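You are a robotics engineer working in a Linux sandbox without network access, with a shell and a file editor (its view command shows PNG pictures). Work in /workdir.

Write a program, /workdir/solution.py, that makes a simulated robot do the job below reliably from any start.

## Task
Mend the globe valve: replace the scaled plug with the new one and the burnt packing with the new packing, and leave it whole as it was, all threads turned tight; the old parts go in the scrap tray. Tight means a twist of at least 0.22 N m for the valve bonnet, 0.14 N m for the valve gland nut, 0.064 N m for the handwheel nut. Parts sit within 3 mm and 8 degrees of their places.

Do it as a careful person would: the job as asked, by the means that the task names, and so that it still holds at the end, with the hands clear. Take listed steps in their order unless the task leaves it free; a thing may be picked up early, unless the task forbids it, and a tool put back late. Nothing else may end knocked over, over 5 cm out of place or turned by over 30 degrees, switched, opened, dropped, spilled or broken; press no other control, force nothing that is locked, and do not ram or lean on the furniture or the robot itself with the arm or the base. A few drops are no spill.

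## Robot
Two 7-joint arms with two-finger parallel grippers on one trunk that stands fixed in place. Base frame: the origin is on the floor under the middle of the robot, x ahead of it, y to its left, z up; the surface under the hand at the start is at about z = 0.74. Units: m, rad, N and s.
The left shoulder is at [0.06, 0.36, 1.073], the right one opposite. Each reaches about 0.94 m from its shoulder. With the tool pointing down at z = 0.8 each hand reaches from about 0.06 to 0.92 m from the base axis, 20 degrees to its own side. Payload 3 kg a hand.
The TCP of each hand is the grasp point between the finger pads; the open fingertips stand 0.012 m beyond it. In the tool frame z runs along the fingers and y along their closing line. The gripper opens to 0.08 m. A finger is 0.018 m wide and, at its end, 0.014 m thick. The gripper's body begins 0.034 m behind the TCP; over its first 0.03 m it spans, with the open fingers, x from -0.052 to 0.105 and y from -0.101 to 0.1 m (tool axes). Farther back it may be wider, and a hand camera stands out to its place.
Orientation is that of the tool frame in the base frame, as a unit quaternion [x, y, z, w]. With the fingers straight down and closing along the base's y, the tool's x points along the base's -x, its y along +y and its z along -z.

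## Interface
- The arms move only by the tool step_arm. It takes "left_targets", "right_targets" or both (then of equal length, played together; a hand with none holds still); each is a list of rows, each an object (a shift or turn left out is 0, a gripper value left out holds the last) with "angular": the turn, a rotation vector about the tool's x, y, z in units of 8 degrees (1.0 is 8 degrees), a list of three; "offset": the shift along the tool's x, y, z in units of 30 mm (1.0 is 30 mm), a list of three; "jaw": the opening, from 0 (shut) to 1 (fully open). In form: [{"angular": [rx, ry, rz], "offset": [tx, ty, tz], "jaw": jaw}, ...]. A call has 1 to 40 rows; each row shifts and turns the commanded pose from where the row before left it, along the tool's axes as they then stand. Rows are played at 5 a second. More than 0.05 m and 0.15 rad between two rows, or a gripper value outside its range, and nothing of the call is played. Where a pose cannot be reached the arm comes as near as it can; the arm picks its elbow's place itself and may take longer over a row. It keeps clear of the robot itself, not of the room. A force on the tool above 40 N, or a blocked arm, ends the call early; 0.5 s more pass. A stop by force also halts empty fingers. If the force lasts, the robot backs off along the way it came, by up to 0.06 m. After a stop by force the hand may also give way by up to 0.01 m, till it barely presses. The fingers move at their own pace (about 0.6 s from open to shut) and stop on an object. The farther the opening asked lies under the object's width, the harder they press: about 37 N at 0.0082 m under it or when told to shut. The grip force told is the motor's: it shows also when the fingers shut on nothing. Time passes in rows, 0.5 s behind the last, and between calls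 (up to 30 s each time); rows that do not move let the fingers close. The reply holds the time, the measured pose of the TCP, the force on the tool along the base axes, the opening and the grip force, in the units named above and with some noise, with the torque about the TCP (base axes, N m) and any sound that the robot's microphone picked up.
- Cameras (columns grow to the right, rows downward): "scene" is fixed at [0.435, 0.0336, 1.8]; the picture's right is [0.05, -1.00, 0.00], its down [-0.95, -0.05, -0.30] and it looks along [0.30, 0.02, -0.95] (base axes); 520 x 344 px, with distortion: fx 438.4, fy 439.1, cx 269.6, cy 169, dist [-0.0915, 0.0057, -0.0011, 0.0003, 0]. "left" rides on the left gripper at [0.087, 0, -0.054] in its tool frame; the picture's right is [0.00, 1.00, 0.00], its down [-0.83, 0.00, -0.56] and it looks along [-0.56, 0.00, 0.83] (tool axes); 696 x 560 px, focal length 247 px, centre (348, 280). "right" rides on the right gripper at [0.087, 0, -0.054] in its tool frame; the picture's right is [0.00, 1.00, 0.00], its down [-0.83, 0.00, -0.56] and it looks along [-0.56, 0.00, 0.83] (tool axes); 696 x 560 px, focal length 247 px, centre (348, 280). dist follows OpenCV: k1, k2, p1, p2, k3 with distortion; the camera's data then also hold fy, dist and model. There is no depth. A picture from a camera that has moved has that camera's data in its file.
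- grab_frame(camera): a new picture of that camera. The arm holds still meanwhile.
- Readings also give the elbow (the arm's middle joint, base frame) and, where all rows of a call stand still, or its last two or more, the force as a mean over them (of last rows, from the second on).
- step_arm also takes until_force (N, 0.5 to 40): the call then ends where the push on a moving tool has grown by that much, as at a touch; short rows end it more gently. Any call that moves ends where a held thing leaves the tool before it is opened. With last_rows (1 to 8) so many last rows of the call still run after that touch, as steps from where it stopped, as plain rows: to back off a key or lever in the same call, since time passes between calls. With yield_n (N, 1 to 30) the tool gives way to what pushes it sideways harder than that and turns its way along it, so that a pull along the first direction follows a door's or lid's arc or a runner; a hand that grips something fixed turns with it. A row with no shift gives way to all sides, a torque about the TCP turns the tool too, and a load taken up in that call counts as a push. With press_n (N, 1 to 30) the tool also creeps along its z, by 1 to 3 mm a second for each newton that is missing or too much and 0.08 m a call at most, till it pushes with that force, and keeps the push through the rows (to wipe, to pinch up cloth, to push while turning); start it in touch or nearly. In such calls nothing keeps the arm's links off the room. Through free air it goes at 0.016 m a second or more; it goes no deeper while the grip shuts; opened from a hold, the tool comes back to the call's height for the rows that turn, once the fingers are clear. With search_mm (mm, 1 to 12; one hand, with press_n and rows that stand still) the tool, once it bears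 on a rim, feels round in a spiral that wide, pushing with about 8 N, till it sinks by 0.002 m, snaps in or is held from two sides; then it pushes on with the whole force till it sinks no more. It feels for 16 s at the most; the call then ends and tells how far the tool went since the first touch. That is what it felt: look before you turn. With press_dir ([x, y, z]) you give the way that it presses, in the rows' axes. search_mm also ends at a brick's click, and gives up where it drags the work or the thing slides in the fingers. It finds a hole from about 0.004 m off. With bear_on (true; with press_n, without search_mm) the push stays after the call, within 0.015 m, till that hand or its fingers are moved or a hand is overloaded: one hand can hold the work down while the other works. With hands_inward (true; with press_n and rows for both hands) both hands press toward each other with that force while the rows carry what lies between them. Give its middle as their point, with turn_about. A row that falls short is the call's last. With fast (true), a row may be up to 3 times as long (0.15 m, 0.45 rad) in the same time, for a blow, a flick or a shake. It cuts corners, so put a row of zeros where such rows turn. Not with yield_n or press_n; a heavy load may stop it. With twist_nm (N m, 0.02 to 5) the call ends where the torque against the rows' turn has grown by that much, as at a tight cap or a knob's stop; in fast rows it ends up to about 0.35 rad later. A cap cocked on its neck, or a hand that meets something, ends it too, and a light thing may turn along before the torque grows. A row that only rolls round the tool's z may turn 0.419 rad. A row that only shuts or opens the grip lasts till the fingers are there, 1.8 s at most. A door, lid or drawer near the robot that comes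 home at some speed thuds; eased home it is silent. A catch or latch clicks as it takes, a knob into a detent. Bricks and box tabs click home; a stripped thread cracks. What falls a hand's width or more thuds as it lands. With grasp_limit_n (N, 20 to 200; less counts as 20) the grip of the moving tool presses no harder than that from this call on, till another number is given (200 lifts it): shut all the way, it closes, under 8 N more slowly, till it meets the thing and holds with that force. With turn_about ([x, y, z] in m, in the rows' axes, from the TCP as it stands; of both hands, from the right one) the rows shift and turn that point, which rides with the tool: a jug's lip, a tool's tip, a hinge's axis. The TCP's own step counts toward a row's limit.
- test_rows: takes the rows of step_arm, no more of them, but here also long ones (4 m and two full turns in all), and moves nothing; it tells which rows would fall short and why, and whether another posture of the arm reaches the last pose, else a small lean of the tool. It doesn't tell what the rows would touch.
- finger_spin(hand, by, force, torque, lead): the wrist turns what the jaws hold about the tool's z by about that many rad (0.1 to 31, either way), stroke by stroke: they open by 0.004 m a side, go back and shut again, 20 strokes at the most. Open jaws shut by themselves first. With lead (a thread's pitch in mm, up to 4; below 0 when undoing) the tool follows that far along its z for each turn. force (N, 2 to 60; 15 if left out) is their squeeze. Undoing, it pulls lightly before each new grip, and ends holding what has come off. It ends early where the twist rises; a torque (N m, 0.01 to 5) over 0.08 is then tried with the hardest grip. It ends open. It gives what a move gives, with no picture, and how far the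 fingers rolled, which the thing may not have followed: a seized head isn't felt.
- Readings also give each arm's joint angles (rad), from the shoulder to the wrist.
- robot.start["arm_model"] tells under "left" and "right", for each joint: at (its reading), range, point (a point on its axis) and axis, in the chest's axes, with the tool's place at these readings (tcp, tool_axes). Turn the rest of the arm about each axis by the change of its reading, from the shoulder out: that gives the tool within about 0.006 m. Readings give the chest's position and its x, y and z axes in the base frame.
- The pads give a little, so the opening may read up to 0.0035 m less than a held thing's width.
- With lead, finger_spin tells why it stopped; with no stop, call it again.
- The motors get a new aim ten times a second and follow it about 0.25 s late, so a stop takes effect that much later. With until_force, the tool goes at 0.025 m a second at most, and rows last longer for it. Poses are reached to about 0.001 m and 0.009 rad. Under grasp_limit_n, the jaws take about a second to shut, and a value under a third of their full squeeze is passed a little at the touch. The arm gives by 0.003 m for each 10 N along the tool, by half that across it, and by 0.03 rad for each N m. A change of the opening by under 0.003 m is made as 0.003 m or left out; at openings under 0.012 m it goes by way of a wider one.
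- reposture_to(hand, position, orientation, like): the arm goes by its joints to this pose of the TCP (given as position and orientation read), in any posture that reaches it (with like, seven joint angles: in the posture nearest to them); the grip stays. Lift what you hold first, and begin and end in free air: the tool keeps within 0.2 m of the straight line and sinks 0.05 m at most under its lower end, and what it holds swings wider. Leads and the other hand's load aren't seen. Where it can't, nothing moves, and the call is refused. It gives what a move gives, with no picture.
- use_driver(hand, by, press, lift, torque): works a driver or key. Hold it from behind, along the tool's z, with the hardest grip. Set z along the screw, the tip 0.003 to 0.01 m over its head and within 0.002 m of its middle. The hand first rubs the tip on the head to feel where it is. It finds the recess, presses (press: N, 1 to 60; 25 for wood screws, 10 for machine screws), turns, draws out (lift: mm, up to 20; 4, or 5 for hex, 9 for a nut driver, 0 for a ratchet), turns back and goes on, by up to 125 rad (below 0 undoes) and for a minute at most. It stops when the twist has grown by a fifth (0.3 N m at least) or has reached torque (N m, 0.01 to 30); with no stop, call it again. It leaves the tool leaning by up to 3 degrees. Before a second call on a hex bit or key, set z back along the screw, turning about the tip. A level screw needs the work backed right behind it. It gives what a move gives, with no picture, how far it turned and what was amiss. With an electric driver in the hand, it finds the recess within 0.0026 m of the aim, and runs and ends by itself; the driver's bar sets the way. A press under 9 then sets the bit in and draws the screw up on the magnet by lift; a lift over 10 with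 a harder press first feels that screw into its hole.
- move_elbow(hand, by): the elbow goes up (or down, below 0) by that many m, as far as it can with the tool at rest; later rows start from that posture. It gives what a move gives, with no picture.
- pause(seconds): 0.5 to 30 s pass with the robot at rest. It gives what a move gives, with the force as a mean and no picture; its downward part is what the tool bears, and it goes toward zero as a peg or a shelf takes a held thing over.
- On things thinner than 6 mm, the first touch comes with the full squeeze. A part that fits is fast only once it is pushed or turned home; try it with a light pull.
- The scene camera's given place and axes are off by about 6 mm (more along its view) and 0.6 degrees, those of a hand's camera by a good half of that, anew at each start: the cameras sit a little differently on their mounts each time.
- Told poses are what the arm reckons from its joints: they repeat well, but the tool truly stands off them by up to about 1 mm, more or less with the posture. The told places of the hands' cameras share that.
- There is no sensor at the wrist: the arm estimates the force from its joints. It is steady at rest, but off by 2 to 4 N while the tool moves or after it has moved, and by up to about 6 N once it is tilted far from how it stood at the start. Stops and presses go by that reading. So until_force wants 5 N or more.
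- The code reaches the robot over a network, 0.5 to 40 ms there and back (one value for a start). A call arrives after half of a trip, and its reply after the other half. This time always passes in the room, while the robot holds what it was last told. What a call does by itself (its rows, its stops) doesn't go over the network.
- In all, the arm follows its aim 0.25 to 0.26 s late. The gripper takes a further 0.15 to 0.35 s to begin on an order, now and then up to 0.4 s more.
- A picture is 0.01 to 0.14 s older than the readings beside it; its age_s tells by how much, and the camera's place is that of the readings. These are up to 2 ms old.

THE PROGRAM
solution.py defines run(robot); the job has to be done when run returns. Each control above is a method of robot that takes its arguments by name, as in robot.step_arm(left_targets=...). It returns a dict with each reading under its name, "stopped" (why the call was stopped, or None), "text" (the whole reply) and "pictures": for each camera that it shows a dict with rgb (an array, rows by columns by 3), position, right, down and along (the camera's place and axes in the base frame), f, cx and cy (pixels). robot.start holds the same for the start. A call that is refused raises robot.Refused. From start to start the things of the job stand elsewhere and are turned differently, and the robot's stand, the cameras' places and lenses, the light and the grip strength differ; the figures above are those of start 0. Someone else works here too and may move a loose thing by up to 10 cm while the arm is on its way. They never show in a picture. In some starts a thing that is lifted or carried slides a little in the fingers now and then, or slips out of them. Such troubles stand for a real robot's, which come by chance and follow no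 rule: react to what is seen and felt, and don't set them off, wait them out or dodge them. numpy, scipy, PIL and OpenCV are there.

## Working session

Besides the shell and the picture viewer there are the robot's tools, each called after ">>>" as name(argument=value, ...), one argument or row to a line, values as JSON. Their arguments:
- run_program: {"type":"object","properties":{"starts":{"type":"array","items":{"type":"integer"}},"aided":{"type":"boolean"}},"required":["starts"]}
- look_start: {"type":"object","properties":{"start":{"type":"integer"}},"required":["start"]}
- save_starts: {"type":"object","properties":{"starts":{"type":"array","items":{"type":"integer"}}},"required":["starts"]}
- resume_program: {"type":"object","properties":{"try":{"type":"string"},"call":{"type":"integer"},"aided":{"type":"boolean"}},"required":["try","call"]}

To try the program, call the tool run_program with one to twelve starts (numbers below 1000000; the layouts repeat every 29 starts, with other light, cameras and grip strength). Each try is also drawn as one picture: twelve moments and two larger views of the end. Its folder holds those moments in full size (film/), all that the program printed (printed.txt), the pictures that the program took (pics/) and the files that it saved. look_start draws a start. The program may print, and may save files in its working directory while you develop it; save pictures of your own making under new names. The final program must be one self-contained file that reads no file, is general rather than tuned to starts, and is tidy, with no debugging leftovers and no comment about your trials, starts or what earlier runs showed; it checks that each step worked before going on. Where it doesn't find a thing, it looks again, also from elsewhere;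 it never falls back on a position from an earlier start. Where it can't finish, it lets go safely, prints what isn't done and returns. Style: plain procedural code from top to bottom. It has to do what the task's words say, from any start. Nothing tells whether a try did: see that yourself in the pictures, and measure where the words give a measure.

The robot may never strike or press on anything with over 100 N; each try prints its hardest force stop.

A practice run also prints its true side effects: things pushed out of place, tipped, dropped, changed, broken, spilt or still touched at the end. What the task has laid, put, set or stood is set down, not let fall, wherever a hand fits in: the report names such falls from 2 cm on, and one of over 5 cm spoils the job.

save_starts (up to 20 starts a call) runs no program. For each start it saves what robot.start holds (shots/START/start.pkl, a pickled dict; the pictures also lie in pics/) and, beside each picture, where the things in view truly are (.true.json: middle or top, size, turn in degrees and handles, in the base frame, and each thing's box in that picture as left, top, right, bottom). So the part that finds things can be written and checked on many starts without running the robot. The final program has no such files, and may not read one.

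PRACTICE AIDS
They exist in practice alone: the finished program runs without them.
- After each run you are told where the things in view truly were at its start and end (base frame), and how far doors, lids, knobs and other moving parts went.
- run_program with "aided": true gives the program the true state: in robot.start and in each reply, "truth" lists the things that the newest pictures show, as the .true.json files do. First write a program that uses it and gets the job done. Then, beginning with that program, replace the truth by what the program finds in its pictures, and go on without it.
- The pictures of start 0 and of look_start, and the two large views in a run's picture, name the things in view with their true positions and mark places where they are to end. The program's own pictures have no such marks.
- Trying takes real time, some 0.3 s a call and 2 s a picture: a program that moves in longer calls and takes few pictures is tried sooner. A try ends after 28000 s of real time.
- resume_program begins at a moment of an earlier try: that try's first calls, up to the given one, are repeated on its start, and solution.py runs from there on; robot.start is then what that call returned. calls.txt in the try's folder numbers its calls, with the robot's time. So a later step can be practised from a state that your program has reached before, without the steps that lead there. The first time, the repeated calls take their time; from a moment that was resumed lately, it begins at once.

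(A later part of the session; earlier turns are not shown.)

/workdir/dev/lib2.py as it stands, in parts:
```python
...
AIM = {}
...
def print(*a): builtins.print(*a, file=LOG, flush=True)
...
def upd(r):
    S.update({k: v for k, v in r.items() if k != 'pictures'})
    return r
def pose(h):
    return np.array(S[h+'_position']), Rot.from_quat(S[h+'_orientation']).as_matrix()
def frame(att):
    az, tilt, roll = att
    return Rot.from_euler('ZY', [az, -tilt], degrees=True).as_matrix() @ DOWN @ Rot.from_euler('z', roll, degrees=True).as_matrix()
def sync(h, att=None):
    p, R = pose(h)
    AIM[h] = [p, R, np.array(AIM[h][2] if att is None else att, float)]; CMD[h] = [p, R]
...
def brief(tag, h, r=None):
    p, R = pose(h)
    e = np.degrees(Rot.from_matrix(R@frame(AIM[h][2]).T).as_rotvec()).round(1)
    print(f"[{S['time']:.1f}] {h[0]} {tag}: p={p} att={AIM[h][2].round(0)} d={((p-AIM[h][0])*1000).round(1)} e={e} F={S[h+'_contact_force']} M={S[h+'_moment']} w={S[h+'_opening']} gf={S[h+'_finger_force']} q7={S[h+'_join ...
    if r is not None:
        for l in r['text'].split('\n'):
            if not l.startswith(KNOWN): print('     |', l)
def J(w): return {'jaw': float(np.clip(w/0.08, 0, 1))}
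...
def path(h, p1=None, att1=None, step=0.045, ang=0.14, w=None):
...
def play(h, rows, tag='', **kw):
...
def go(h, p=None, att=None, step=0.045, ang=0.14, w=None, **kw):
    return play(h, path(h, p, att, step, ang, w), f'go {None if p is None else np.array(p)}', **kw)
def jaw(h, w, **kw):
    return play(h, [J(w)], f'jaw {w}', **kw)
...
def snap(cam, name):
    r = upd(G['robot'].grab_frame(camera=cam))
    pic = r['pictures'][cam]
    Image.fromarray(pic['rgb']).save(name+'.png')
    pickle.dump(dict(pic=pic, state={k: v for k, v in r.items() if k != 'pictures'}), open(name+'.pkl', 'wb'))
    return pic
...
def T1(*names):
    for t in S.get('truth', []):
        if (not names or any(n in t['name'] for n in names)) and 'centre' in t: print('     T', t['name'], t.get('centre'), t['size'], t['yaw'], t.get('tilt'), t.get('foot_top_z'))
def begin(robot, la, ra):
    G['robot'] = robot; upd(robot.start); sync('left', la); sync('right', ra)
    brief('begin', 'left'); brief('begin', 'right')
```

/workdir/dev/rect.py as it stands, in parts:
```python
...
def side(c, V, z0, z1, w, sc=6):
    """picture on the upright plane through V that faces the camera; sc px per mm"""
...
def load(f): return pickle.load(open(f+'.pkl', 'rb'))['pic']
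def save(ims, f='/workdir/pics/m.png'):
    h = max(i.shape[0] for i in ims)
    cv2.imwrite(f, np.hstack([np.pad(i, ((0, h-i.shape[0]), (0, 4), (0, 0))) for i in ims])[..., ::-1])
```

```bash
cd /workdir; tail -1 runs/019_start1/calls.txt; cut -c1-230 runs/019_start1/log.txt
```

```text
382 725.2 s step_arm
[650.5] l begin: p=[0.5914 0.2029 0.9317] att=[-80.  46.   0.] d=[0. 0. 0.] e=[-0.1  0.   0.2] F=[1.7, -0.8, -2.0] M=[-0.04, 0.1, -0.14] w=0.0301 gf=0.0 q7=-2.183
[650.5] r begin: p=[ 0.6294 -0.0216  0.8546] att=[  50.   38. -180.] d=[0. 0. 0.] e=[0.1 0.1 0.4] F=[-0.9, 1.0, 2.4] M=[-0.18, -0.17, -0.33] w=0.0288 gf=38.2 q7=-2.967
[652.5] r turn {'fast': True, 'twist_nm': 0.35}: p=[ 0.6298 -0.0183  0.8545] att=[ -55.   38. -180.] d=[ 0.6 -0.8  1. ] e=[-0.5 -0.1 -0.2] F=[2.3, -3.2, 2.4] M=[-0.19, 0.21, -0.32] w=0.0288 gf=37.9 q7=-1.672
     T valve bonnet [0.632, -0.021, 0.842] [0.041, 0.041, 0.048] -71.0 0 [0.818, 0.866]
     T globe valve body [0.632, -0.021, 0.781] [0.14, 0.09, 0.082] -90.0 0 [0.74, 0.822]
[655.8] r back {'fast': True}: p=[ 0.6303 -0.0228  0.8542] att=[  55.   38. -180.] d=[ 1.1 -0.3  0.7] e=[ 0.1 -0.3 -0.5] F=[1.0, -3.0, 3.2] M=[0.01, 0.05, 0.0] w=0.0282 gf=38.1 q7=-3.032
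[658.1] r turn {'fast': True, 'twist_nm': 0.35}: p=[ 0.6302 -0.0195  0.8539] att=[ -55.   38. -180.] d=[ 1.  -2.   0.9] e=[-0.5 -0.1 -0.2] F=[0.7, -4.8, 5.0] M=[-0.13, 0.28, -0.19] w=0.0282 gf=37.9 q7=-1.665
     T valve bonnet [0.632, -0.022, 0.841] [0.041, 0.041, 0.048] -173.0 0 [0.817, 0.865]
     T globe valve body [0.632, -0.022, 0.781] [0.14, 0.09, 0.082] -90.0 0 [0.74, 0.822]
[661.8] r back {'fast': True}: p=[ 0.6296 -0.0221  0.8542] att=[  55.   38. -180.] d=[0.4 0.4 1.2] e=[-0.  -0.6 -0.3] F=[-1.0, -0.4, 4.3] M=[-0.07, -0.11, -0.2] w=0.0282 gf=38.0 q7=-3.011
[664.0] r turn {'fast': True, 'twist_nm': 0.35}: p=[ 0.6298 -0.0198  0.854 ] att=[ -55.   38. -180.] d=[ 0.6 -2.3  1.4] e=[-0.3  0.1 -0.3] F=[-0.1, -2.7, 5.4] M=[-0.25, 0.11, -0.29] w=0.0282 gf=37.6 q7=-1.655
     T valve bonnet [0.631, -0.022, 0.841] [0.041, 0.041, 0.048] 94.0 0 [0.817, 0.865]
     T globe valve body [0.631, -0.022, 0.781] [0.14, 0.09, 0.082] -90.0 0 [0.74, 0.822]
[668.0] r back {'fast': True}: p=[ 0.6299 -0.0224  0.8534] att=[  55.   38. -180.] d=[0.7 0.1 0.8] e=[ 0.1 -0.4 -0.1] F=[-0.3, -0.4, 3.1] M=[-0.05, -0.14, -0.19] w=0.0282 gf=37.9 q7=-2.985
[670.3] r turn {'fast': True, 'twist_nm': 0.35}: p=[ 0.6302 -0.0206  0.8529] att=[ -55.   38. -180.] d=[ 1.  -3.1  0.8] e=[-0.4  0.1 -0.5] F=[0.5, -4.3, 5.0] M=[-0.31, -0.01, -0.19] w=0.0282 gf=37.3 q7=-1.656
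     T valve bonnet [0.631, -0.022, 0.84] [0.041, 0.041, 0.048] 4.0 0 [0.816, 0.864]
     T globe valve body [0.631, -0.022, 0.781] [0.14, 0.09, 0.082] -90.0 0 [0.74, 0.822]
[673.9] r back {'fast': True}: p=[ 0.63   -0.0225  0.8528] att=[  55.   38. -180.] d=[0.8 0.  0.7] e=[ 0.3 -0.5 -0.3] F=[0.8, 1.2, 3.1] M=[-0.06, -0.21, -0.3] w=0.0285 gf=37.7 q7=-3.032
[676.3] r turn {'fast': True, 'twist_nm': 0.35}: p=[ 0.6299 -0.0206  0.8527] att=[ -55.   38. -180.] d=[ 0.7 -3.1  1. ] e=[-0.5  0.1 -0.3] F=[2.0, -4.4, 4.7] M=[-0.28, 0.27, -0.08] w=0.0282 gf=38.3 q7=-1.649
     T valve bonnet [0.631, -0.022, 0.84] [0.041, 0.041, 0.048] -86.0 0 [0.816, 0.864]
     T globe valve body [0.631, -0.022, 0.781] [0.14, 0.09, 0.082] -90.0 0 [0.74, 0.822]
[680.3] r back {'fast': True}: p=[ 0.6298 -0.0231  0.8522] att=[  55.   38. -180.] d=[ 0.6 -0.6  0.5] e=[ 0.  -0.2 -0.3] F=[0.0, 0.3, 3.0] M=[0.03, -0.19, -0.24] w=0.0282 gf=37.9 q7=-3.037
[682.6] r turn {'fast': True, 'twist_nm': 0.35}: p=[ 0.63   -0.021   0.8523] att=[ -55.   38. -180.] d=[ 0.8 -3.5  1.1] e=[-0.7  0.  -0.3] F=[-1.3, -6.0, 7.1] M=[-0.08, 0.18, -0.19] w=0.0282 gf=38.2 q7=-1.644
     T valve bonnet [0.631, -0.022, 0.84] [0.041, 0.041, 0.048] -174.0 0 [0.816, 0.864]
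     T globe valve body [0.631, -0.022, 0.781] [0.14, 0.09, 0.082] -90.0 0 [0.74, 0.822]
[686.4] r back {'fast': True}: p=[ 0.63   -0.0233  0.8519] att=[  55.   38. -180.] d=[ 0.8 -0.8  0.7] e=[ 0.  -0.2 -0.3] F=[0.0, -2.0, 3.6] M=[-0.22, -0.1, -0.28] w=0.0285 gf=37.8 q7=-3.044
[688.7] r turn {'fast': True, 'twist_nm': 0.35}: p=[ 0.6301 -0.0216  0.8516] att=[ -55.   38. -180.] d=[ 0.9 -4.1  0.8] e=[-0.4 -0.  -0.3] F=[1.1, -5.9, 9.4] M=[-0.21, 0.17, -0.16] w=0.0282 gf=38.1 q7=-1.674
     T valve bonnet [0.631, -0.023, 0.839] [0.041, 0.041, 0.048] 98.0 0 [0.815, 0.863]
     T globe valve body [0.631, -0.023, 0.781] [0.14, 0.09, 0.082] -90.0 0 [0.74, 0.822]
[692.9] r back {'fast': True}: p=[ 0.6306 -0.0221  0.8518] att=[  55.   38. -180.] d=[1.4 0.4 1. ] e=[ 0.1 -0.3 -0.3] F=[2.1, -1.5, 2.6] M=[0.0, 0.0, -0.09] w=0.0288 gf=37.6 q7=-3.011
[695.2] r turn {'fast': True, 'twist_nm': 0.35}: p=[ 0.6304 -0.0221  0.8517] att=[ -55.   38. -180.] d=[ 1.2 -4.6  1.4] e=[-0.7 -0.3 -0.3] F=[1.9, -8.2, 8.4] M=[-0.21, 0.1, -0.19] w=0.0282 gf=38.2 q7=-1.662
     T valve bonnet [0.631, -0.023, 0.839] [0.041, 0.041, 0.048] 6.0 0 [0.815, 0.863]
     T globe valve body [0.631, -0.023, 0.781] [0.14, 0.09, 0.082] -90.0 0 [0.74, 0.822]
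[699.4] r back {'fast': True}: p=[ 0.6302 -0.022   0.8517] att=[  55.   38. -180.] d=[1.  0.5 1.4] e=[ 0.1 -0.5 -0.1] F=[0.9, -0.3, 4.3] M=[0.12, -0.05, -0.3] w=0.0285 gf=37.7 q7=-2.988
[701.6] r turn {'fast': True, 'twist_nm': 0.35}: p=[ 0.63   -0.0228  0.8512] att=[ -55.   38. -180.] d=[ 0.8 -5.3  1.3] e=[-0.5  0.1 -0.8] F=[-1.9, -8.3, 8.4] M=[-0.39, 0.21, 0.01] w=0.0282 gf=37.6 q7=-1.662
     T valve bonnet [0.63, -0.023, 0.839] [0.041, 0.041, 0.048] -84.0 0 [0.815, 0.863]
     T globe valve body [0.63, -0.023, 0.781] [0.14, 0.09, 0.082] -90.0 0 [0.74, 0.822]
[705.9] r back {'fast': True}: p=[ 0.6302 -0.0223  0.851 ] att=[  55.   38. -180.] d=[1.  0.2 1.1] e=[-0.1 -0.6 -0.2] F=[1.7, -0.4, 3.1] M=[-0.12, -0.12, -0.19] w=0.0285 gf=38.0 q7=-2.993
[708.2] r turn {'fast': True, 'twist_nm': 0.35}: p=[ 0.6302 -0.0233  0.8507] att=[ -55.   38. -180.] d=[ 1.  -5.8  1.3] e=[-0.6 -0.1 -0.6] F=[-1.6, -10.0, 7.5] M=[-0.37, 0.05, -0.03] w=0.0282 gf=37.3 q7=-1.663
     T valve bonnet [0.63, -0.023, 0.838] [0.041, 0.041, 0.048] -174.0 0 [0.814, 0.862]
     T globe valve body [0.63, -0.023, 0.781] [0.14, 0.09, 0.082] -91.0 0 [0.74, 0.822]
[712.3] r back {'fast': True}: p=[ 0.6305 -0.0219  0.8502] att=[  55.   38. -180.] d=[1.3 0.6 0.8] e=[ 0.3 -0.5 -0.3] F=[2.7, 1.1, 2.5] M=[-0.12, -0.06, -0.25] w=0.0291 gf=38.2 q7=-3.072
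[714.5] r turn {'fast': True, 'twist_nm': 0.35}: p=[ 0.6304 -0.023   0.85  ] att=[ -55.   38. -180.] d=[ 1.2 -5.5  1. ] e=[-0.5 -0.4 -0.5] F=[-1.8, -9.8, 9.5] M=[-0.21, -0.13, -0.26] w=0.0288 gf=38.2 q7=-1.658
     T valve bonnet [0.63, -0.022, 0.838] [0.041, 0.041, 0.048] 105.0 0 [0.814, 0.862]
     T globe valve body [0.63, -0.022, 0.781] [0.14, 0.09, 0.082] -91.0 0 [0.74, 0.822]
[718.7] r back {'fast': True}: p=[ 0.6292 -0.0214  0.8501] att=[  55.   38. -180.] d=[-0.   1.1  1.1] e=[ 0.1 -0.6 -0.3] F=[0.3, 0.4, 4.7] M=[0.08, -0.03, -0.23] w=0.0291 gf=38.1 q7=-2.985
[721.0] r turn {'fast': True, 'twist_nm': 0.35}: p=[ 0.6298 -0.0222  0.8498] att=[ -55.   38. -180.] d=[ 0.6 -4.7  1.3] e=[-0.4 -0.  -0.4] F=[-4.1, -9.0, 8.1] M=[-0.16, 0.21, -0.15] w=0.0288 gf=38.6 q7=-1.667
     T valve bonnet [0.63, -0.022, 0.837] [0.041, 0.041, 0.048] 12.0 0 [0.813, 0.862]
     T globe valve body [0.63, -0.022, 0.781] [0.14, 0.09, 0.082] -91.0 0 [0.74, 0.822]
[725.2] r back {'fast': True}: p=[ 0.6296 -0.0209  0.8499] att=[  55.   38. -180.] d=[0.4 1.6 1.4] e=[ 0.1 -0.2 -0.2] F=[0.8, 2.7, 3.2] M=[-0.03, -0.15, -0.19] w=0.0288 gf=38.3 q7=-2.997
```

```bash
cd /workdir; python - <<'EOF'
from PIL import Image
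a=Image.open('runs/011_start1/e5l.png').rotate(180).crop((150,120,270,230)).resize((720,660),Image.LANCZOS)
b=Image.open('runs/011_start1/e5.png').crop((0,170,150,290)).resize((750,600),Image.LANCZOS)
c=Image.open('runs/011_start1/e5.png').crop((0,360,130,470)).resize((650,550),Image.LANCZOS)
d=Image.open('runs/019_start1/k9.png').crop((270,320,430,460)).resize((800,700),Image.LANCZOS)
e=Image.open('runs/019_start1/k0.png').crop((270,320,430,460)).resize((800,700),Image.LANCZOS)
W=Image.new('RGB',(2120,1360)); W.paste(a,(0,0)); W.paste(b,(720,0)); W.paste(c,(1470,0)); W.paste(d,(0,660)); W.paste(e,(800,660))
import numpy as np
W=Image.fromarray((255*(np.array(W)/255.)**0.55).astype('uint8')).resize((1484,952))
W.save('pics/m.png')
EOF
```

```text
(no output)
```

View /workdir/pics/m.png

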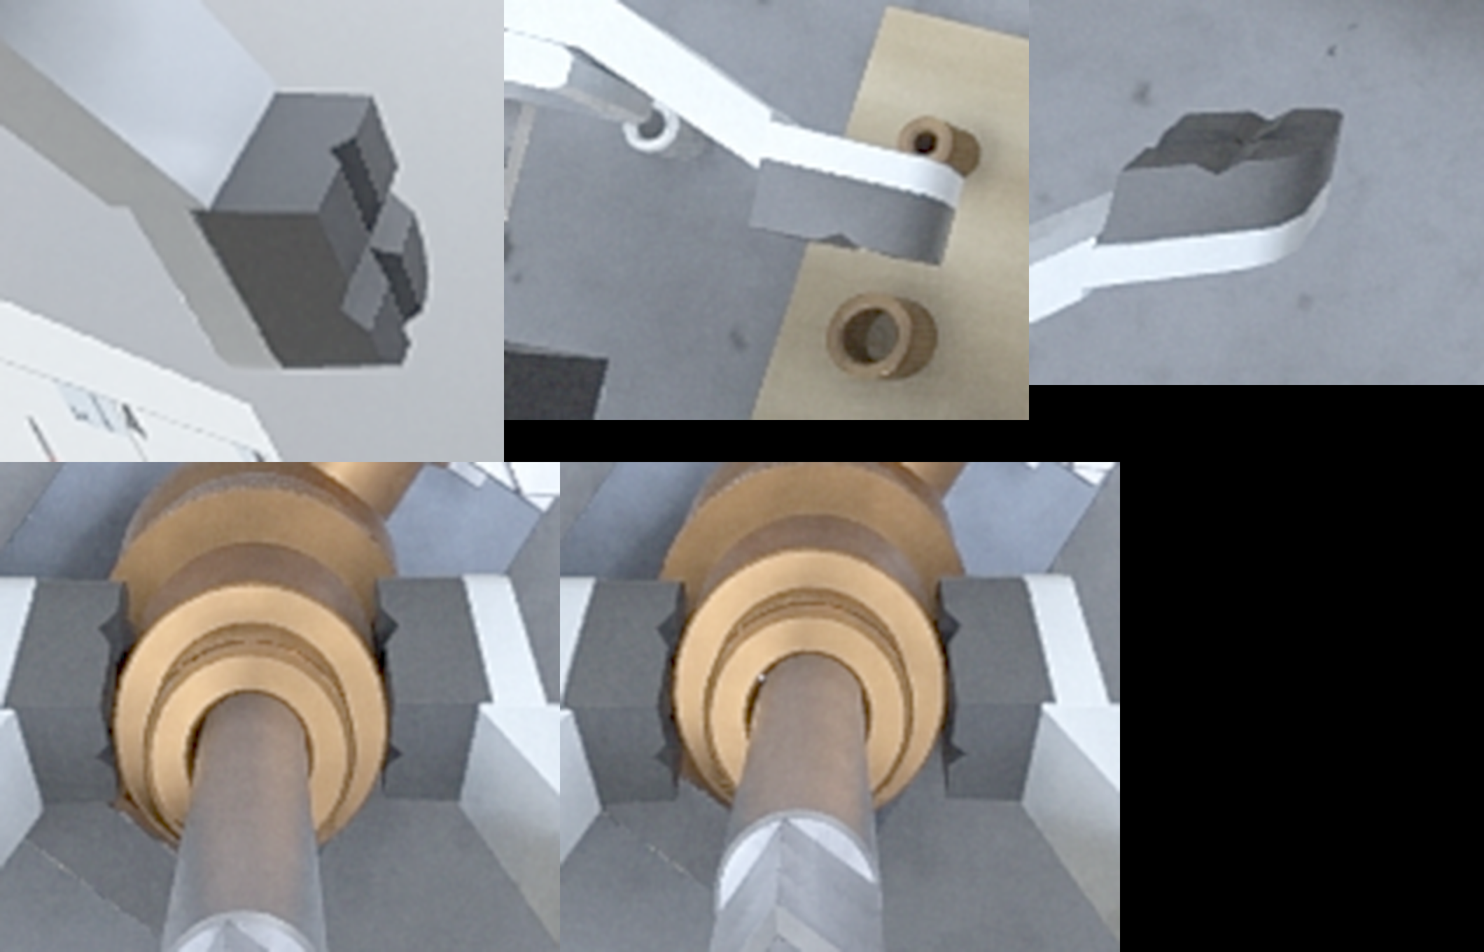

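```bash
cd /workdir; cat dev/lib2.py > solution.py; cat >> solution.py <<'EOF'
def run(robot):
    begin(robot, (-80, 46, 0), (55, 38, -180))
    h = 'right'
    B = np.array([0.630, -0.0215, 0.8445])
    def at(az): return B - 0.004*frame((az, 38, -180))[:, 2]
    def orbit(a1, dz=0, ang=10):
        nonlocal B
        a0 = AIM[h][2][0]; n = int(np.ceil(abs(a1-a0)/ang)); rows = []
        for i in range(1, n+1):
            B = B+[0, 0, dz/n]
            a = a0+(a1-a0)*i/n
            rows += path(h, at(a), (a, 38, -180), ang=0.44)
        return rows
    jaw(h, 0.04); sync(h); go(h, at(55)); jaw(h, 0)
    for i in range(7):
        r = play(h, orbit(-55, -0.00045, ang=7), 'turn', twist_nm=0.15)
        snap(h, f'k{i}'); T1('bonnet', 'body')
        if r['stopped']:
            z = frame(AIM[h][2])[:, 2]; R = pose(h)[1]
            AIM[h][2][0] = np.degrees(np.arctan2(R[1, 2], R[0, 2]))
            print('az', AIM[h][2][0])
            r = upd(robot.pause(seconds=0.5)); brief('pause', h, r)
            jaw(h, 0.04)
            r = upd(robot.pause(seconds=0.5)); brief('pause', h, r)
        play(h, [J(0.04)]+orbit(55, ang=22)+[J(0)], 'back', fast=True)
EOF
```

```text
(no output)
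```

>>> resume_program(
  try="019_start1",
  call=382,
  aided=true,
)

```text
start 1: the program ran to its end; ended at 780 s after 36 calls; force stops 0; side effects: globe bonnet is still touched; picture: runs/020_start1/film.png
truly, at the start (base frame, m): new plug middle [0.574, 0.22, 0.774], turned 75.0 degrees; new packing middle [0.648, 0.367, 0.745], turned 31.0 degrees; red handwheel middle [0.635, -0.02, 0.9], turned -90.0 degrees; wheel washer middle [0.635, -0.02, 0.907], turned -90.0 degrees; valve bonnet middle [0.635, -0.02, 0.836], turned -90.0 degrees; valve gland nut middle [0.635, -0.02, 0.868], turned -90.0 degrees; handwheel nut middle [0.635, -0.02, 0.916], turned -90.0 degrees; globe scrap top [0.661, -0.273, 0.744], turned -114.0 degrees; scrap tray middle [0.661, -0.273, 0.751], turned -114.0 degrees; valve spares board middle [0.622, 0.217, 0.75], turned -85.0 degrees; globe valve body middle [0.635, -0.02, 0.781], turned -90.0 degrees
truly, at the end (base frame, m): valve spindle middle [0.629, -0.024, 0.87], turned -91.0 degrees; gland follower middle [0.43, -0.201, 0.744], turned -89.0 degrees; red handwheel middle [0.5, -0.101, 0.745], turned -89.0 degrees; wheel washer middle [0.499, -0.101, 0.752], turned -90.0 degrees; valve bonnet middle [0.629, -0.024, 0.836], turned 41.0 degrees; valve gland nut middle [0.5, -0.281, 0.756], turned 90.0 degrees; handwheel nut middle [0.5, -0.201, 0.746], turned -90.0 degrees; scaled plug middle [0.65, -0.3, 0.769], turned -89.0 degrees; burnt packing middle [0.664, -0.273, 0.749], turned -96.0 degrees; globe scrap top [0.661, -0.273, 0.744], turned -114.0 degrees; globe valve body middle [0.629, -0.024, 0.781], turned -90.0 degrees; valve spares board middle [0.622, 0.217, 0.75],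 turned -85.0 degrees; globe valve leaflet middle [0.886, -0.049, 0.873], turned -84.0 degrees; scrap tray middle [0.661, -0.273, 0.751], turned -114.0 degrees
```

```bash
cd /workdir; tail -1 runs/020_start1/calls.txt; cut -c1-230 runs/020_start1/log.txt
```

```text
418 780.4 s step_arm
[725.2] l begin: p=[0.5918 0.2029 0.9319] att=[-80.  46.   0.] d=[0. 0. 0.] e=[-0.1  0.   0.2] F=[1.8, -0.8, -2.7] M=[-0.02, 0.11, -0.15] w=0.0301 gf=0.0 q7=-2.183
[725.2] r begin: p=[ 0.6295 -0.021   0.8499] att=[  55.   38. -180.] d=[0. 0. 0.] e=[ 0.1 -0.2 -0.2] F=[0.8, 2.7, 3.2] M=[-0.03, -0.15, -0.19] w=0.0288 gf=38.1 q7=-2.997
[726.3] r jaw 0.04 : p=[ 0.6293 -0.0223  0.8477] att=[  55.   38. -180.] d=[-0.2 -1.3 -2.2] e=[ 0.1 -0.2 -0.2] F=[-1.9, -0.1, 1.5] M=[-0.09, -0.14, -0.34] w=0.0397 gf=0.0 q7=-2.997
[727.0] r go [ 0.6286 -0.0235  0.8477] : p=[ 0.6293 -0.0236  0.8481] att=[  55.   38. -180.] d=[ 0.7 -0.1  0.4] e=[ 0.1 -0.2 -0.1] F=[-1.1, -0.3, 1.2] M=[-0.07, -0.14, -0.31] w=0.0397 gf=0.1 q7=-2.998
[728.2] r jaw 0 : p=[ 0.6288 -0.0226  0.8498] att=[  55.   38. -180.] d=[0.2 0.9 2.1] e=[-0.1  0.1 -0.1] F=[-1.8, 2.6, 6.3] M=[-0.06, -0.12, -0.35] w=0.0288 gf=37.8 q7=-3.002
[729.8] r turn {'twist_nm': 0.15}: p=[ 0.6286 -0.0226  0.8497] att=[ -55.   38. -180.] d=[ 0.  -3.1  2.5] e=[ 0.2 -0.1 81.7] F=[-0.6, 0.0, 1.3] M=[0.01, -0.01, -0.28] w=0.0285 gf=38.0 q7=-2.662
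     | stopped in row 5 (right hand): the torque grew by the amount asked; the commanded pose is now the measured one
     T valve bonnet [0.629, -0.022, 0.837] [0.041, 0.041, 0.048] 2.0 0 [0.813, 0.861]
     T globe valve body [0.629, -0.022, 0.781] [0.14, 0.09, 0.082] -91.0 0 [0.74, 0.822]
az 26.98359584247791
[731.1] r pause: p=[ 0.6286 -0.0226  0.8497] att=[  27.   38. -180.] d=[0. 0. 0.] e=[ 0.2  0.  -0.3] F=[-0.3, 0.8, 0.9] M=[0.04, 0.04, -0.25] w=0.0285 gf=38.2 q7=-2.662
[732.0] r jaw 0.04 : p=[ 0.6286 -0.0226  0.8496] att=[  27.   38. -180.] d=[ 0.   0.  -0.1] e=[ 0.2  0.  -0.3] F=[-0.2, 0.6, 0.9] M=[-0.05, 0.01, -0.24] w=0.0397 gf=0.1 q7=-2.662
[733.0] r pause: p=[ 0.6286 -0.0226  0.8497] att=[  27.   38. -180.] d=[0. 0. 0.] e=[ 0.2  0.  -0.3] F=[-0.5, 0.5, 0.9] M=[-0.04, -0.01, -0.24] w=0.0397 gf=0.1 q7=-2.662
[734.9] r back {'fast': True}: p=[ 0.6288 -0.0223  0.8497] att=[  55.   38. -180.] d=[0.2 1.2 2.5] e=[ 0.1 -0.6 -0.3] F=[-1.7, 0.4, 5.5] M=[0.11, -0.18, -0.23] w=0.0288 gf=37.6 q7=-2.88
[738.6] r turn {'twist_nm': 0.15}: p=[ 0.629  -0.0222  0.8494] att=[ -55.   38. -180.] d=[ 0.4 -2.7  2.6] e=[-0.3 -0.2 -0.1] F=[-1.0, -5.2, 9.6] M=[-0.1, 0.16, -0.28] w=0.0288 gf=37.8 q7=-1.583
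     T valve bonnet [0.629, -0.022, 0.837] [0.041, 0.041, 0.048] -106.0 0 [0.813, 0.861]
     T globe valve body [0.629, -0.022, 0.781] [0.14, 0.09, 0.082] -91.0 0 [0.74, 0.822]
[742.5] r back {'fast': True}: p=[ 0.629  -0.0223  0.8498] att=[  55.   38. -180.] d=[0.4 1.2 3. ] e=[ 0.1 -0.8 -0.2] F=[0.5, 3.0, 6.4] M=[-0.13, -0.15, -0.15] w=0.0288 gf=38.1 q7=-2.817
[746.2] r turn {'twist_nm': 0.15}: p=[ 0.6281 -0.0211  0.8493] att=[ -55.   38. -180.] d=[-0.5 -1.6  3. ] e=[-0.3 -0.1  0. ] F=[-2.6, -5.4, 11.0] M=[-0.18, 0.36, -0.3] w=0.0282 gf=38.3 q7=-1.567
     T valve bonnet [0.629, -0.022, 0.837] [0.041, 0.041, 0.048] -176.0 0 [0.813, 0.861]
     T globe valve body [0.629, -0.022, 0.781] [0.14, 0.09, 0.082] -91.0 0 [0.74, 0.822]
[750.2] r back {'fast': True}: p=[ 0.6288 -0.0224  0.8492] att=[  55.   38. -180.] d=[0.2 1.1 2.9] e=[ 0.1 -0.5 -0.2] F=[-1.6, 3.7, 5.3] M=[-0.23, -0.36, -0.31] w=0.0282 gf=37.7 q7=-2.784
[751.4] r turn {'twist_nm': 0.15}: p=[ 0.6292 -0.0235  0.8486] att=[ -55.   38. -180.] d=[ 0.6 -4.   2.7] e=[-0.2 -0.5 93.6] F=[2.1, -3.2, 4.9] M=[-0.26, -0.13, -0.14] w=0.0282 gf=38.1 q7=-2.485
     | stopped in row 4 (right hand): the torque grew by the amount asked; the commanded pose is now the measured one
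     T valve bonnet [0.63, -0.023, 0.837] [0.041, 0.041, 0.048] -171.0 0 [0.813, 0.861]
     T globe valve body [0.63, -0.023, 0.781] [0.14, 0.09, 0.082] -91.0 0 [0.74, 0.822]
az 38.449059753624866
[752.7] r pause: p=[ 0.6292 -0.0235  0.8486] att=[  38.   38. -180.] d=[0. 0. 0.] e=[ 0.2 -0.4  0.1] F=[1.9, -1.6, 3.9] M=[-0.13, -0.04, -0.13] w=0.0282 gf=37.8 q7=-2.485
[753.8] r jaw 0.04 : p=[ 0.6286 -0.0227  0.849 ] att=[  38.   38. -180.] d=[-0.6  0.8  0.4] e=[ 0.2 -0.4  0.1] F=[-0.6, 0.0, 1.7] M=[-0.15, -0.12, -0.15] w=0.0403 gf=0.0 q7=-2.484
[754.8] r pause: p=[ 0.6287 -0.0227  0.849 ] att=[  38.   38. -180.] d=[-0.5  0.8  0.4] e=[ 0.2 -0.4  0.1] F=[-0.6, 0.0, 1.6] M=[-0.15, -0.13, -0.16] w=0.0403 gf=0.1 q7=-2.484
[756.7] r back {'fast': True}: p=[ 0.63   -0.0227  0.8487] att=[  55.   38. -180.] d=[1.4 0.8 2.8] e=[-0.  -0.1 -0.2] F=[3.5, -0.2, 5.7] M=[0.14, -0.28, -0.2] w=0.0291 gf=38.2 q7=-2.723
[760.5] r turn {'twist_nm': 0.15}: p=[ 0.6295 -0.0244  0.8482] att=[ -55.   38. -180.] d=[ 0.9 -4.9  2.8] e=[-0.4  0.1 -0.2] F=[1.3, -11.9, 15.1] M=[0.08, -0.03, -0.09] w=0.0288 gf=38.3 q7=-1.454
     T valve bonnet [0.629, -0.024, 0.836] [0.041, 0.041, 0.048] 81.0 0 [0.812, 0.86]
     T globe valve body [0.629, -0.024, 0.781] [0.14, 0.09, 0.082] -91.0 0 [0.74, 0.822]
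[765.1] r back {'fast': True}: p=[ 0.6294 -0.0233  0.8489] att=[  55.   38. -180.] d=[0.8 0.2 3.5] e=[ 0.3 -0.1 -0. ] F=[3.4, 0.2, 7.9] M=[-0.13, -0.21, -0.16] w=0.0282 gf=38.2 q7=-2.705
[768.3] r turn {'twist_nm': 0.15}: p=[ 0.6294 -0.0242  0.8483] att=[ -55.   38. -180.] d=[ 0.8 -4.7  3.3] e=[ 0.1  0.1 34.2] F=[0.2, 1.5, 2.7] M=[0.01, 0.18, -0.34] w=0.0282 gf=37.6 q7=-1.789
     | stopped in row 13 (right hand): the torque grew by the amount asked; the commanded pose is now the measured one
     T valve bonnet [0.629, -0.024, 0.836] [0.041, 0.041, 0.048] 37.0 0 [0.812, 0.86]
     T globe valve body [0.629, -0.024, 0.781] [0.14, 0.09, 0.082] -91.0 0 [0.74, 0.822]
az -20.897270578387353
[769.5] r pause: p=[ 0.6294 -0.0242  0.8483] att=[ -21.   38. -180.] d=[0. 0. 0.] e=[0.  0.1 0. ] F=[0.6, 0.8, 1.6] M=[0.06, 0.24, -0.32] w=0.0282 gf=37.9 q7=-1.791
[770.6] r jaw 0.04 : p=[ 0.6294 -0.0243  0.8483] att=[ -21.   38. -180.] d=[ 0.  -0.1  0. ] e=[0.  0.1 0. ] F=[0.7, 0.7, 1.4] M=[-0.01, 0.24, -0.17] w=0.0403 gf=0.1 q7=-1.789
[771.6] r pause: p=[ 0.6294 -0.0242  0.8483] att=[ -21.   38. -180.] d=[0. 0. 0.] e=[0.  0.1 0. ] F=[0.6, 0.6, 1.4] M=[-0.01, 0.24, -0.17] w=0.0403 gf=0.0 q7=-1.789
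[774.7] r back {'fast': True}: p=[ 0.6296 -0.0226  0.8481] att=[  55.   38. -180.] d=[1.  0.9 3.1] e=[-0.1 -0.3  0.1] F=[1.0, 1.5, 7.6] M=[-0.01, -0.05, -0.18] w=0.0291 gf=38.3 q7=-2.697
[775.5] r turn {'twist_nm': 0.15}: p=[ 0.6299 -0.0222  0.8483] att=[ -55.   38. -180.] d=[ 1.3 -2.7  3.8] e=[ -0.3  -0.4 109.3] F=[-3.8, 2.4, 0.0] M=[-0.14, -0.37, -0.45] w=0.0291 gf=38.3 q7=-2.639
     | stopped in row 1 (right hand): the torque grew by the amount asked; the commanded pose is now the measured one
     T valve bonnet [0.629, -0.024, 0.836] [0.041, 0.041, 0.048] 41.0 0 [0.812, 0.86]
     T globe valve body [0.629, -0.024, 0.781] [0.14, 0.09, 0.082] -90.0 0 [0.74, 0.822]
az 54.01534036574
[776.7] r pause: p=[ 0.6299 -0.0222  0.8483] att=[  54.   38. -180.] d=[0. 0. 0.] e=[ 0.  -0.4  0.2] F=[-4.2, -0.3, 0.1] M=[-0.14, -0.41, -0.39] w=0.0288 gf=37.7 q7=-2.646
[777.8] r jaw 0.04 : p=[ 0.63   -0.0222  0.8484] att=[  54.   38. -180.] d=[0.1 0.  0.1] e=[ 0.1 -0.4  0.3] F=[-1.2, 0.4, 1.3] M=[-0.19, -0.42, -0.26] w=0.04 gf=0.1 q7=-2.648
[778.8] r pause: p=[ 0.6299 -0.0222  0.8484] att=[  54.   38. -180.] d=[0.  0.  0.1] e=[ 0.1 -0.4  0.3] F=[-1.2, 0.4, 1.3] M=[-0.19, -0.42, -0.26] w=0.04 gf=0.0 q7=-2.646
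[780.4] r back {'fast': True}: p=[ 0.6294 -0.0231  0.8482] att=[  55.   38. -180.] d=[0.8 0.4 3.7] e=[ 0.2 -0.3  0.1] F=[3.1, 1.6, 9.0] M=[-0.14, -0.15, -0.26] w=0.0291 gf=37.9 q7=-2.693
```

```bash
cd /workdir; python - <<'EOF'
import sys; sys.path.insert(0,'dev')
from rect import *
ims=[side(load('runs/011_start1/e5l'),(0.635,-0.02),0.80,0.92,0.03,8), side(load('runs/015_start1/h2l'),(0.631,-0.02),0.80,0.92,0.03,8), side(load('runs/016_start1/i3l'),(0.631,-0.02),0.80,0.92,0.03,8), side(load('runs/013_start1/g3l'),(0.632,-0.019),0.88,1.0,0.03,8)]
ims=[(255*(i/255.)**0.7).astype('uint8') for i in ims]
save(ims)
EOF
```

```text
(no output)
```

View /workdir/pics/m.png

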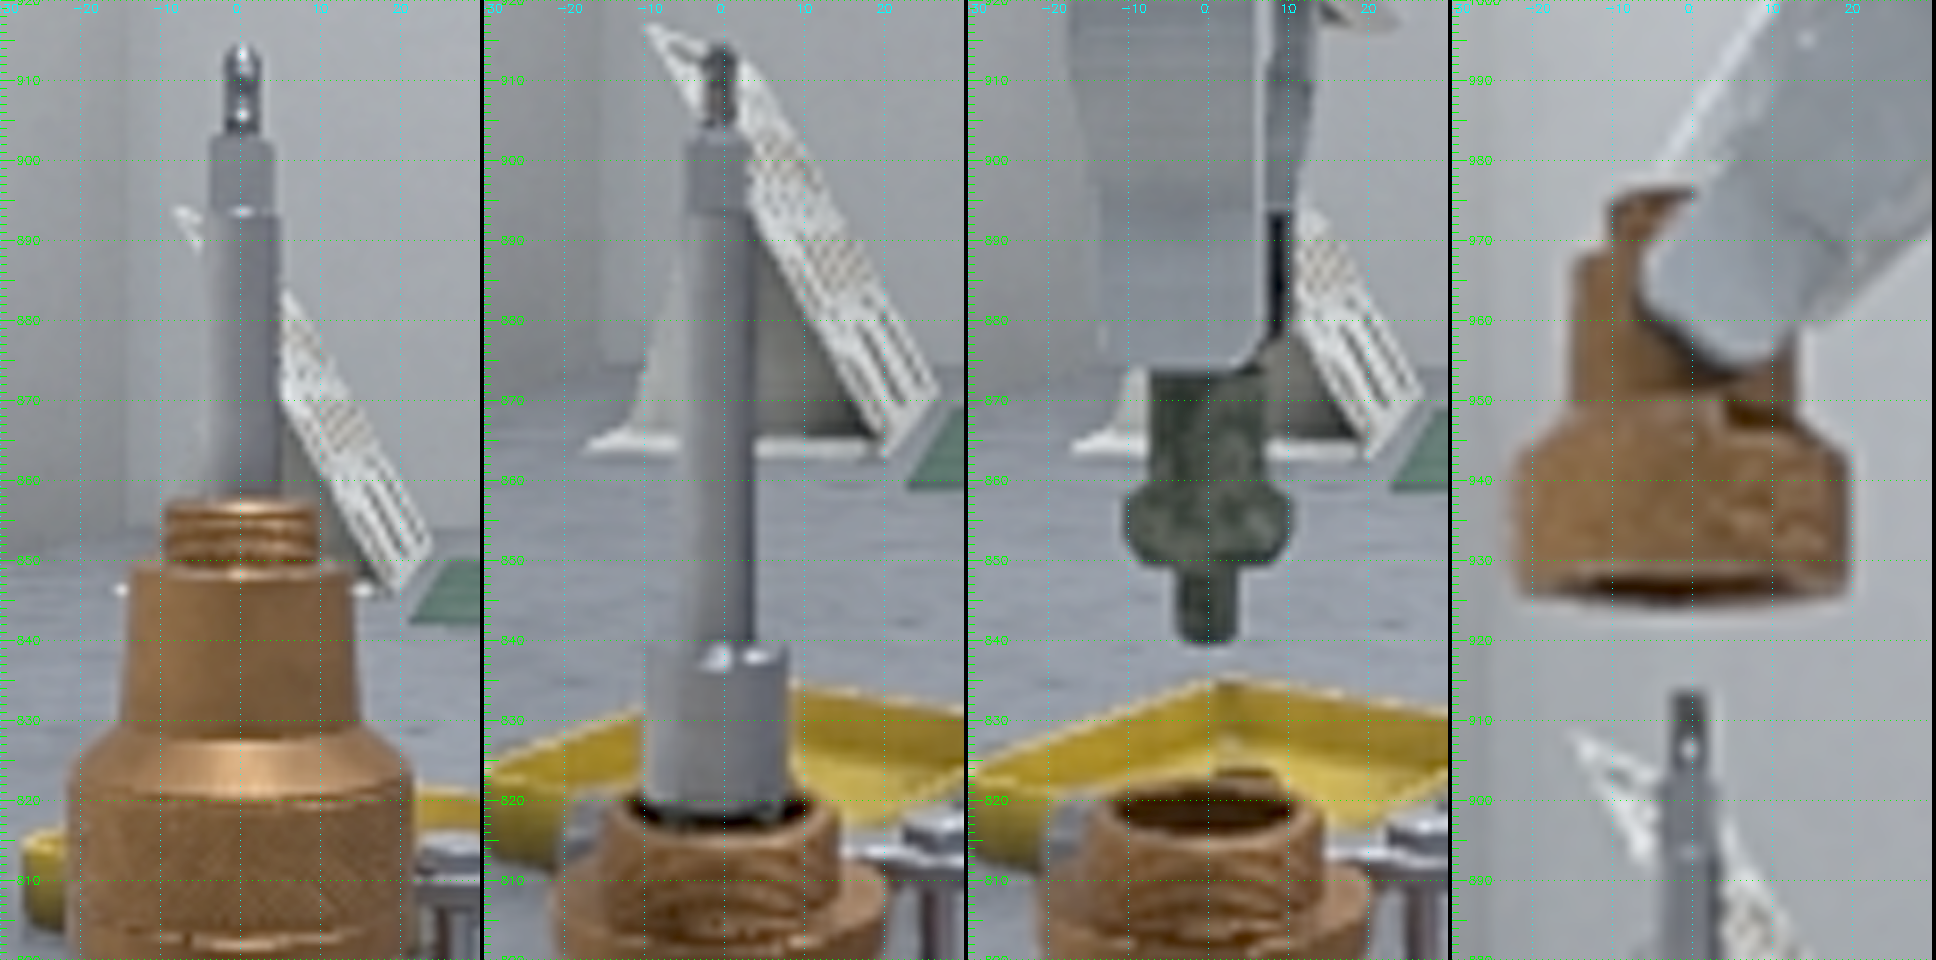

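```bash
cd /workdir; cat dev/lib2.py > solution.py; cat >> solution.py <<'EOF'
def run(robot):
    begin(robot, (-80, 46, 0), (55, 38, -180))
    h = 'right'
    B = np.array([0.6295, -0.0235, 0.8505])
    def at(az): return B - 0.002*frame((az, 38, -180))[:, 2]
    def orbit(a1, dz=0, ang=10):
        nonlocal B
        a0 = AIM[h][2][0]; n = int(np.ceil(abs(a1-a0)/ang)); rows = []
        for i in range(1, n+1):
            B = B+[0, 0, dz/n]
            a = a0+(a1-a0)*i/n
            rows += path(h, at(a), (a, 38, -180), ang=0.44)
        return rows
    jaw(h, 0.04); sync(h); go(h, at(55)); jaw(h, 0)
    r = play(h, orbit(-55, -0.00045, ang=7), 'turn')
    snap(h, 'k'); T1('bonnet', 'body')
    play(h, [J(0.04)]+orbit(55, ang=22)+[J(0)], 'back', fast=True)
    for a in range(45, -56, -10):
        r = play(h, orbit(a, 0, ang=5)+[{}, {}], 'turn')
        snap(h, 'k'); T1('bonnet', 'body')
    jaw(h, 0.04)
    snap(h, 'k'); T1('bonnet', 'body')
EOF
```

```text
(no output)
```

>>> resume_program(
  try="020_start1",
  call=418,
  aided=true,
)

```text
start 1: the program ran to its end; ended at 810 s after 30 calls; force stops 0; side effects: globe spindle is still touched; picture: runs/021_start1/film.png
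truly, at the start (base frame, m): new plug middle [0.574, 0.22, 0.774], turned 75.0 degrees; new packing middle [0.648, 0.367, 0.745], turned 31.0 degrees; red handwheel middle [0.635, -0.02, 0.9], turned -90.0 degrees; wheel washer middle [0.635, -0.02, 0.907], turned -90.0 degrees; valve bonnet middle [0.635, -0.02, 0.836], turned -90.0 degrees; valve gland nut middle [0.635, -0.02, 0.868], turned -90.0 degrees; handwheel nut middle [0.635, -0.02, 0.916], turned -90.0 degrees; globe scrap top [0.661, -0.273, 0.744], turned -114.0 degrees; scrap tray middle [0.661, -0.273, 0.751], turned -114.0 degrees; valve spares board middle [0.622, 0.217, 0.75], turned -85.0 degrees; globe valve body middle [0.635, -0.02, 0.781], turned -90.0 degrees
truly, at the end (base frame, m): valve spindle middle [0.625, -0.02, 0.87], turned -103.0 degrees; gland follower middle [0.43, -0.201, 0.744], turned -89.0 degrees; red handwheel middle [0.5, -0.101, 0.745], turned -89.0 degrees; wheel washer middle [0.499, -0.101, 0.752], turned -90.0 degrees; valve bonnet middle [0.625, -0.02, 0.836], turned 23.0 degrees; valve gland nut middle [0.5, -0.281, 0.756], turned 90.0 degrees; handwheel nut middle [0.5, -0.201, 0.746], turned -90.0 degrees; scaled plug middle [0.65, -0.3, 0.769], turned -89.0 degrees; burnt packing middle [0.664, -0.273, 0.749], turned -96.0 degrees; globe scrap top [0.661, -0.273, 0.744], turned -114.0 degrees; globe valve body middle [0.625, -0.02, 0.781], turned -101.0 degrees; valve spares board middle [0.622, 0.217, 0.75], turned -85.0 degrees; globe valve leaflet middle [0.886, -0.049, 0.873], turned -84.0 degrees; scrap tray middle [0.661, -0.273, 0.751], turned -114.0 degrees
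```

```bash
cd /workdir; tail -1 runs/021_start1/calls.txt; cut -c1-230 runs/021_start1/log.txt | sed 's/\[0.041, 0.041, 0.048\]//; s/\[0.14, 0.09, 0.082\]//'
```

```text
448 810.1 s grab_frame
[780.4] l begin: p=[0.5917 0.2039 0.9323] att=[-80.  46.   0.] d=[0. 0. 0.] e=[-0.1  0.   0.2] F=[1.4, -1.3, -3.5] M=[-0.12, 0.33, -0.29] w=0.0301 gf=0.0 q7=-2.183
[780.4] r begin: p=[ 0.6293 -0.0232  0.8482] att=[  55.   38. -180.] d=[0. 0. 0.] e=[ 0.2 -0.3  0.1] F=[3.1, 1.6, 9.0] M=[-0.14, -0.15, -0.26] w=0.0291 gf=38.1 q7=-2.693
[781.7] r jaw 0.04 : p=[ 0.6292 -0.0231  0.8482] att=[  55.   38. -180.] d=[-0.1  0.1  0. ] e=[ 0.2 -0.3  0.1] F=[0.3, -0.3, 2.3] M=[-0.24, -0.09, -0.16] w=0.04 gf=0.0 q7=-2.691
[782.4] r go [ 0.6288 -0.0245  0.8521] : p=[ 0.6281 -0.0252  0.8487] att=[  55.   38. -180.] d=[-0.7 -0.7 -3.4] e=[-0.4  0.3 -0. ] F=[-1.8, 0.3, 1.3] M=[-0.11, -0.07, -0.17] w=0.04 gf=0.0 q7=-2.73
[783.5] r jaw 0 : p=[ 0.628  -0.0252  0.8486] att=[  55.   38. -180.] d=[-0.8 -0.7 -3.5] e=[-0.4  0.3 -0. ] F=[-0.6, 1.8, 2.7] M=[-0.02, -0.14, -0.23] w=0.0291 gf=37.8 q7=-2.728
[787.5] r turn : p=[ 0.6299 -0.0255  0.8499] att=[ -55.   38. -180.] d=[ 1.1 -3.  -1.7] e=[-0.4  0.3  0.2] F=[6.4, -0.7, 6.5] M=[-0.26, 0.11, -0.09] w=0.0282 gf=38.0 q7=-1.389
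     T valve bonnet [0.629, -0.024, 0.836]  33.0 0 [0.812, 0.86]
     T globe valve body [0.629, -0.024, 0.781]  -91.0 0 [0.74, 0.822]
[791.8] r back {'fast': True}: p=[ 0.6281 -0.0251  0.8483] att=[  55.   38. -180.] d=[-0.7 -0.6 -3.3] e=[-0.2  0.1  0.1] F=[1.2, 1.2, 1.3] M=[-0.04, -0.24, -0.09] w=0.0288 gf=38.0 q7=-2.731
[793.2] r turn : p=[ 0.6261 -0.0256  0.8486] att=[  45.   38. -180.] d=[-2.5 -1.2 -3. ] e=[-0.2  0.4  0.5] F=[-1.0, -1.3, 4.9] M=[0.0, 0.05, 0.05] w=0.0291 gf=38.0 q7=-1.944
     T valve bonnet [0.627, -0.025, 0.836]  31.0 0 [0.812, 0.86]
     T globe valve body [0.627, -0.025, 0.781]  -92.0 0 [0.74, 0.822]
[794.7] r turn : p=[ 0.6272 -0.0245  0.8486] att=[  35.   38. -180.] d=[-1.3 -0.3 -3. ] e=[-0.1  0.4  0.1] F=[-1.9, 0.6, 3.8] M=[-0.17, -0.17, 0.03] w=0.0285 gf=37.8 q7=-1.648
     T valve bonnet [0.627, -0.025, 0.836]  32.0 0 [0.812, 0.86]
     T globe valve body [0.627, -0.025, 0.781]  -92.0 0 [0.74, 0.822]
[796.3] r turn : p=[ 0.6275 -0.0244  0.8487] att=[  25.   38. -180.] d=[-0.9 -0.4 -2.9] e=[0.2 0.4 1.1] F=[0.3, 1.7, 3.8] M=[0.19, -0.07, 0.3] w=0.0285 gf=38.1 q7=-1.492
     T valve bonnet [0.627, -0.025, 0.836]  31.0 0 [0.812, 0.86]
     T globe valve body [0.627, -0.025, 0.781]  -92.0 0 [0.74, 0.822]
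[797.9] r turn : p=[ 0.63   -0.024   0.8486] att=[  15.   38. -180.] d=[ 1.7 -0.2 -3. ] e=[-0.1  0.2  0.3] F=[6.3, 4.7, 4.0] M=[0.12, -0.24, 0.2] w=0.0285 gf=38.2 q7=-1.375
     T valve bonnet [0.627, -0.025, 0.836]  31.0 0 [0.812, 0.86]
     T globe valve body [0.627, -0.025, 0.781]  -92.0 0 [0.74, 0.822]
[799.4] r turn : p=[ 0.6306 -0.025   0.8485] att=[   5.   38. -180.] d=[ 2.3 -1.4 -3.1] e=[-0.5  0.1  0.3] F=[8.3, 3.9, 4.2] M=[-0.17, -0.12, -0.29] w=0.0282 gf=38.4 q7=-1.293
     T valve bonnet [0.626, -0.026, 0.836]  31.0 0 [0.812, 0.86]
     T globe valve body [0.626, -0.026, 0.781]  -93.0 0 [0.74, 0.822]
[801.0] r turn : p=[ 0.629  -0.0255  0.8485] att=[  -5.   38. -180.] d=[ 0.7 -2.1 -3.1] e=[-0.2  0.2  0.7] F=[4.0, -2.1, 4.8] M=[0.24, 0.11, 0.34] w=0.0282 gf=37.7 q7=-1.213
     T valve bonnet [0.625, -0.026, 0.836]  31.0 0 [0.812, 0.86]
     T globe valve body [0.626, -0.026, 0.781]  -93.0 0 [0.74, 0.822]
[802.6] r turn : p=[ 0.6301 -0.0267  0.8486] att=[ -15.   38. -180.] d=[ 1.8 -3.5 -3. ] e=[-0.3  0.3  0.3] F=[5.5, -0.9, 6.1] M=[0.04, 0.2, 0.12] w=0.0285 gf=37.3 q7=-1.141
     T valve bonnet [0.625, -0.026, 0.836]  31.0 0 [0.812, 0.86]
     T globe valve body [0.625, -0.026, 0.781]  -93.0 0 [0.74, 0.822]
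[804.1] r turn : p=[ 0.6308 -0.0279  0.8486] att=[ -25.   38. -180.] d=[ 2.4 -4.9 -3. ] e=[-0.5 -0.2  0. ] F=[4.4, -4.5, 5.4] M=[-0.18, -0.04, 0.02] w=0.0278 gf=38.1 q7=-1.061
     T valve bonnet [0.625, -0.025, 0.836]  31.0 0 [0.812, 0.86]
     T globe valve body [0.625, -0.026, 0.781]  -93.0 0 [0.74, 0.822]
[805.7] r turn : p=[ 0.6267 -0.0254  0.8489] att=[ -35.   38. -180.] d=[-1.8 -2.6 -2.7] e=[-0.6  0.1  0.2] F=[-0.6, -3.2, 4.9] M=[-0.02, 0.13, 0.15] w=0.0282 gf=38.2 q7=-0.991
     T valve bonnet [0.622, -0.023, 0.836]  27.0 0 [0.812, 0.86]
     T globe valve body [0.622, -0.023, 0.781]  -96.0 0 [0.74, 0.822]
[807.2] r turn : p=[ 0.6269 -0.0258  0.849 ] att=[ -45.   38. -180.] d=[-1.7 -3.2 -2.6] e=[-0.6 -0.4  0.5] F=[-5.5, -5.2, 5.5] M=[-0.05, -0.58, 0.28] w=0.0282 gf=37.7 q7=-0.911
     T valve bonnet [0.623, -0.022, 0.836]  27.0 0 [0.812, 0.86]
     T globe valve body [0.623, -0.022, 0.781]  -97.0 0 [0.74, 0.822]
[808.8] r turn : p=[ 0.6282 -0.0245  0.8491] att=[ -55.   38. -180.] d=[-0.6 -2.  -2.5] e=[-0.8  0.1  0. ] F=[0.4, -1.6, 5.3] M=[-0.04, -0.24, 0.12] w=0.0282 gf=37.3 q7=-0.84
     T valve bonnet [0.625, -0.02, 0.836]  23.0 0 [0.812, 0.86]
     T globe valve body [0.625, -0.02, 0.781]  -101.0 0 [0.74, 0.822]
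[810.1] r jaw 0.04 : p=[ 0.6277 -0.0237  0.848 ] att=[ -55.   38. -180.] d=[-1.1 -1.2 -3.6] e=[-0.4  0.4 -0. ] F=[0.8, 0.4, 2.5] M=[0.07, 0.11, -0.1] w=0.0403 gf=0.0 q7=-0.841
     T valve bonnet [0.625, -0.02, 0.836]  23.0 0 [0.812, 0.86]
     T globe valve body [0.625, -0.02, 0.781]  -101.0 0 [0.74, 0.822]
```

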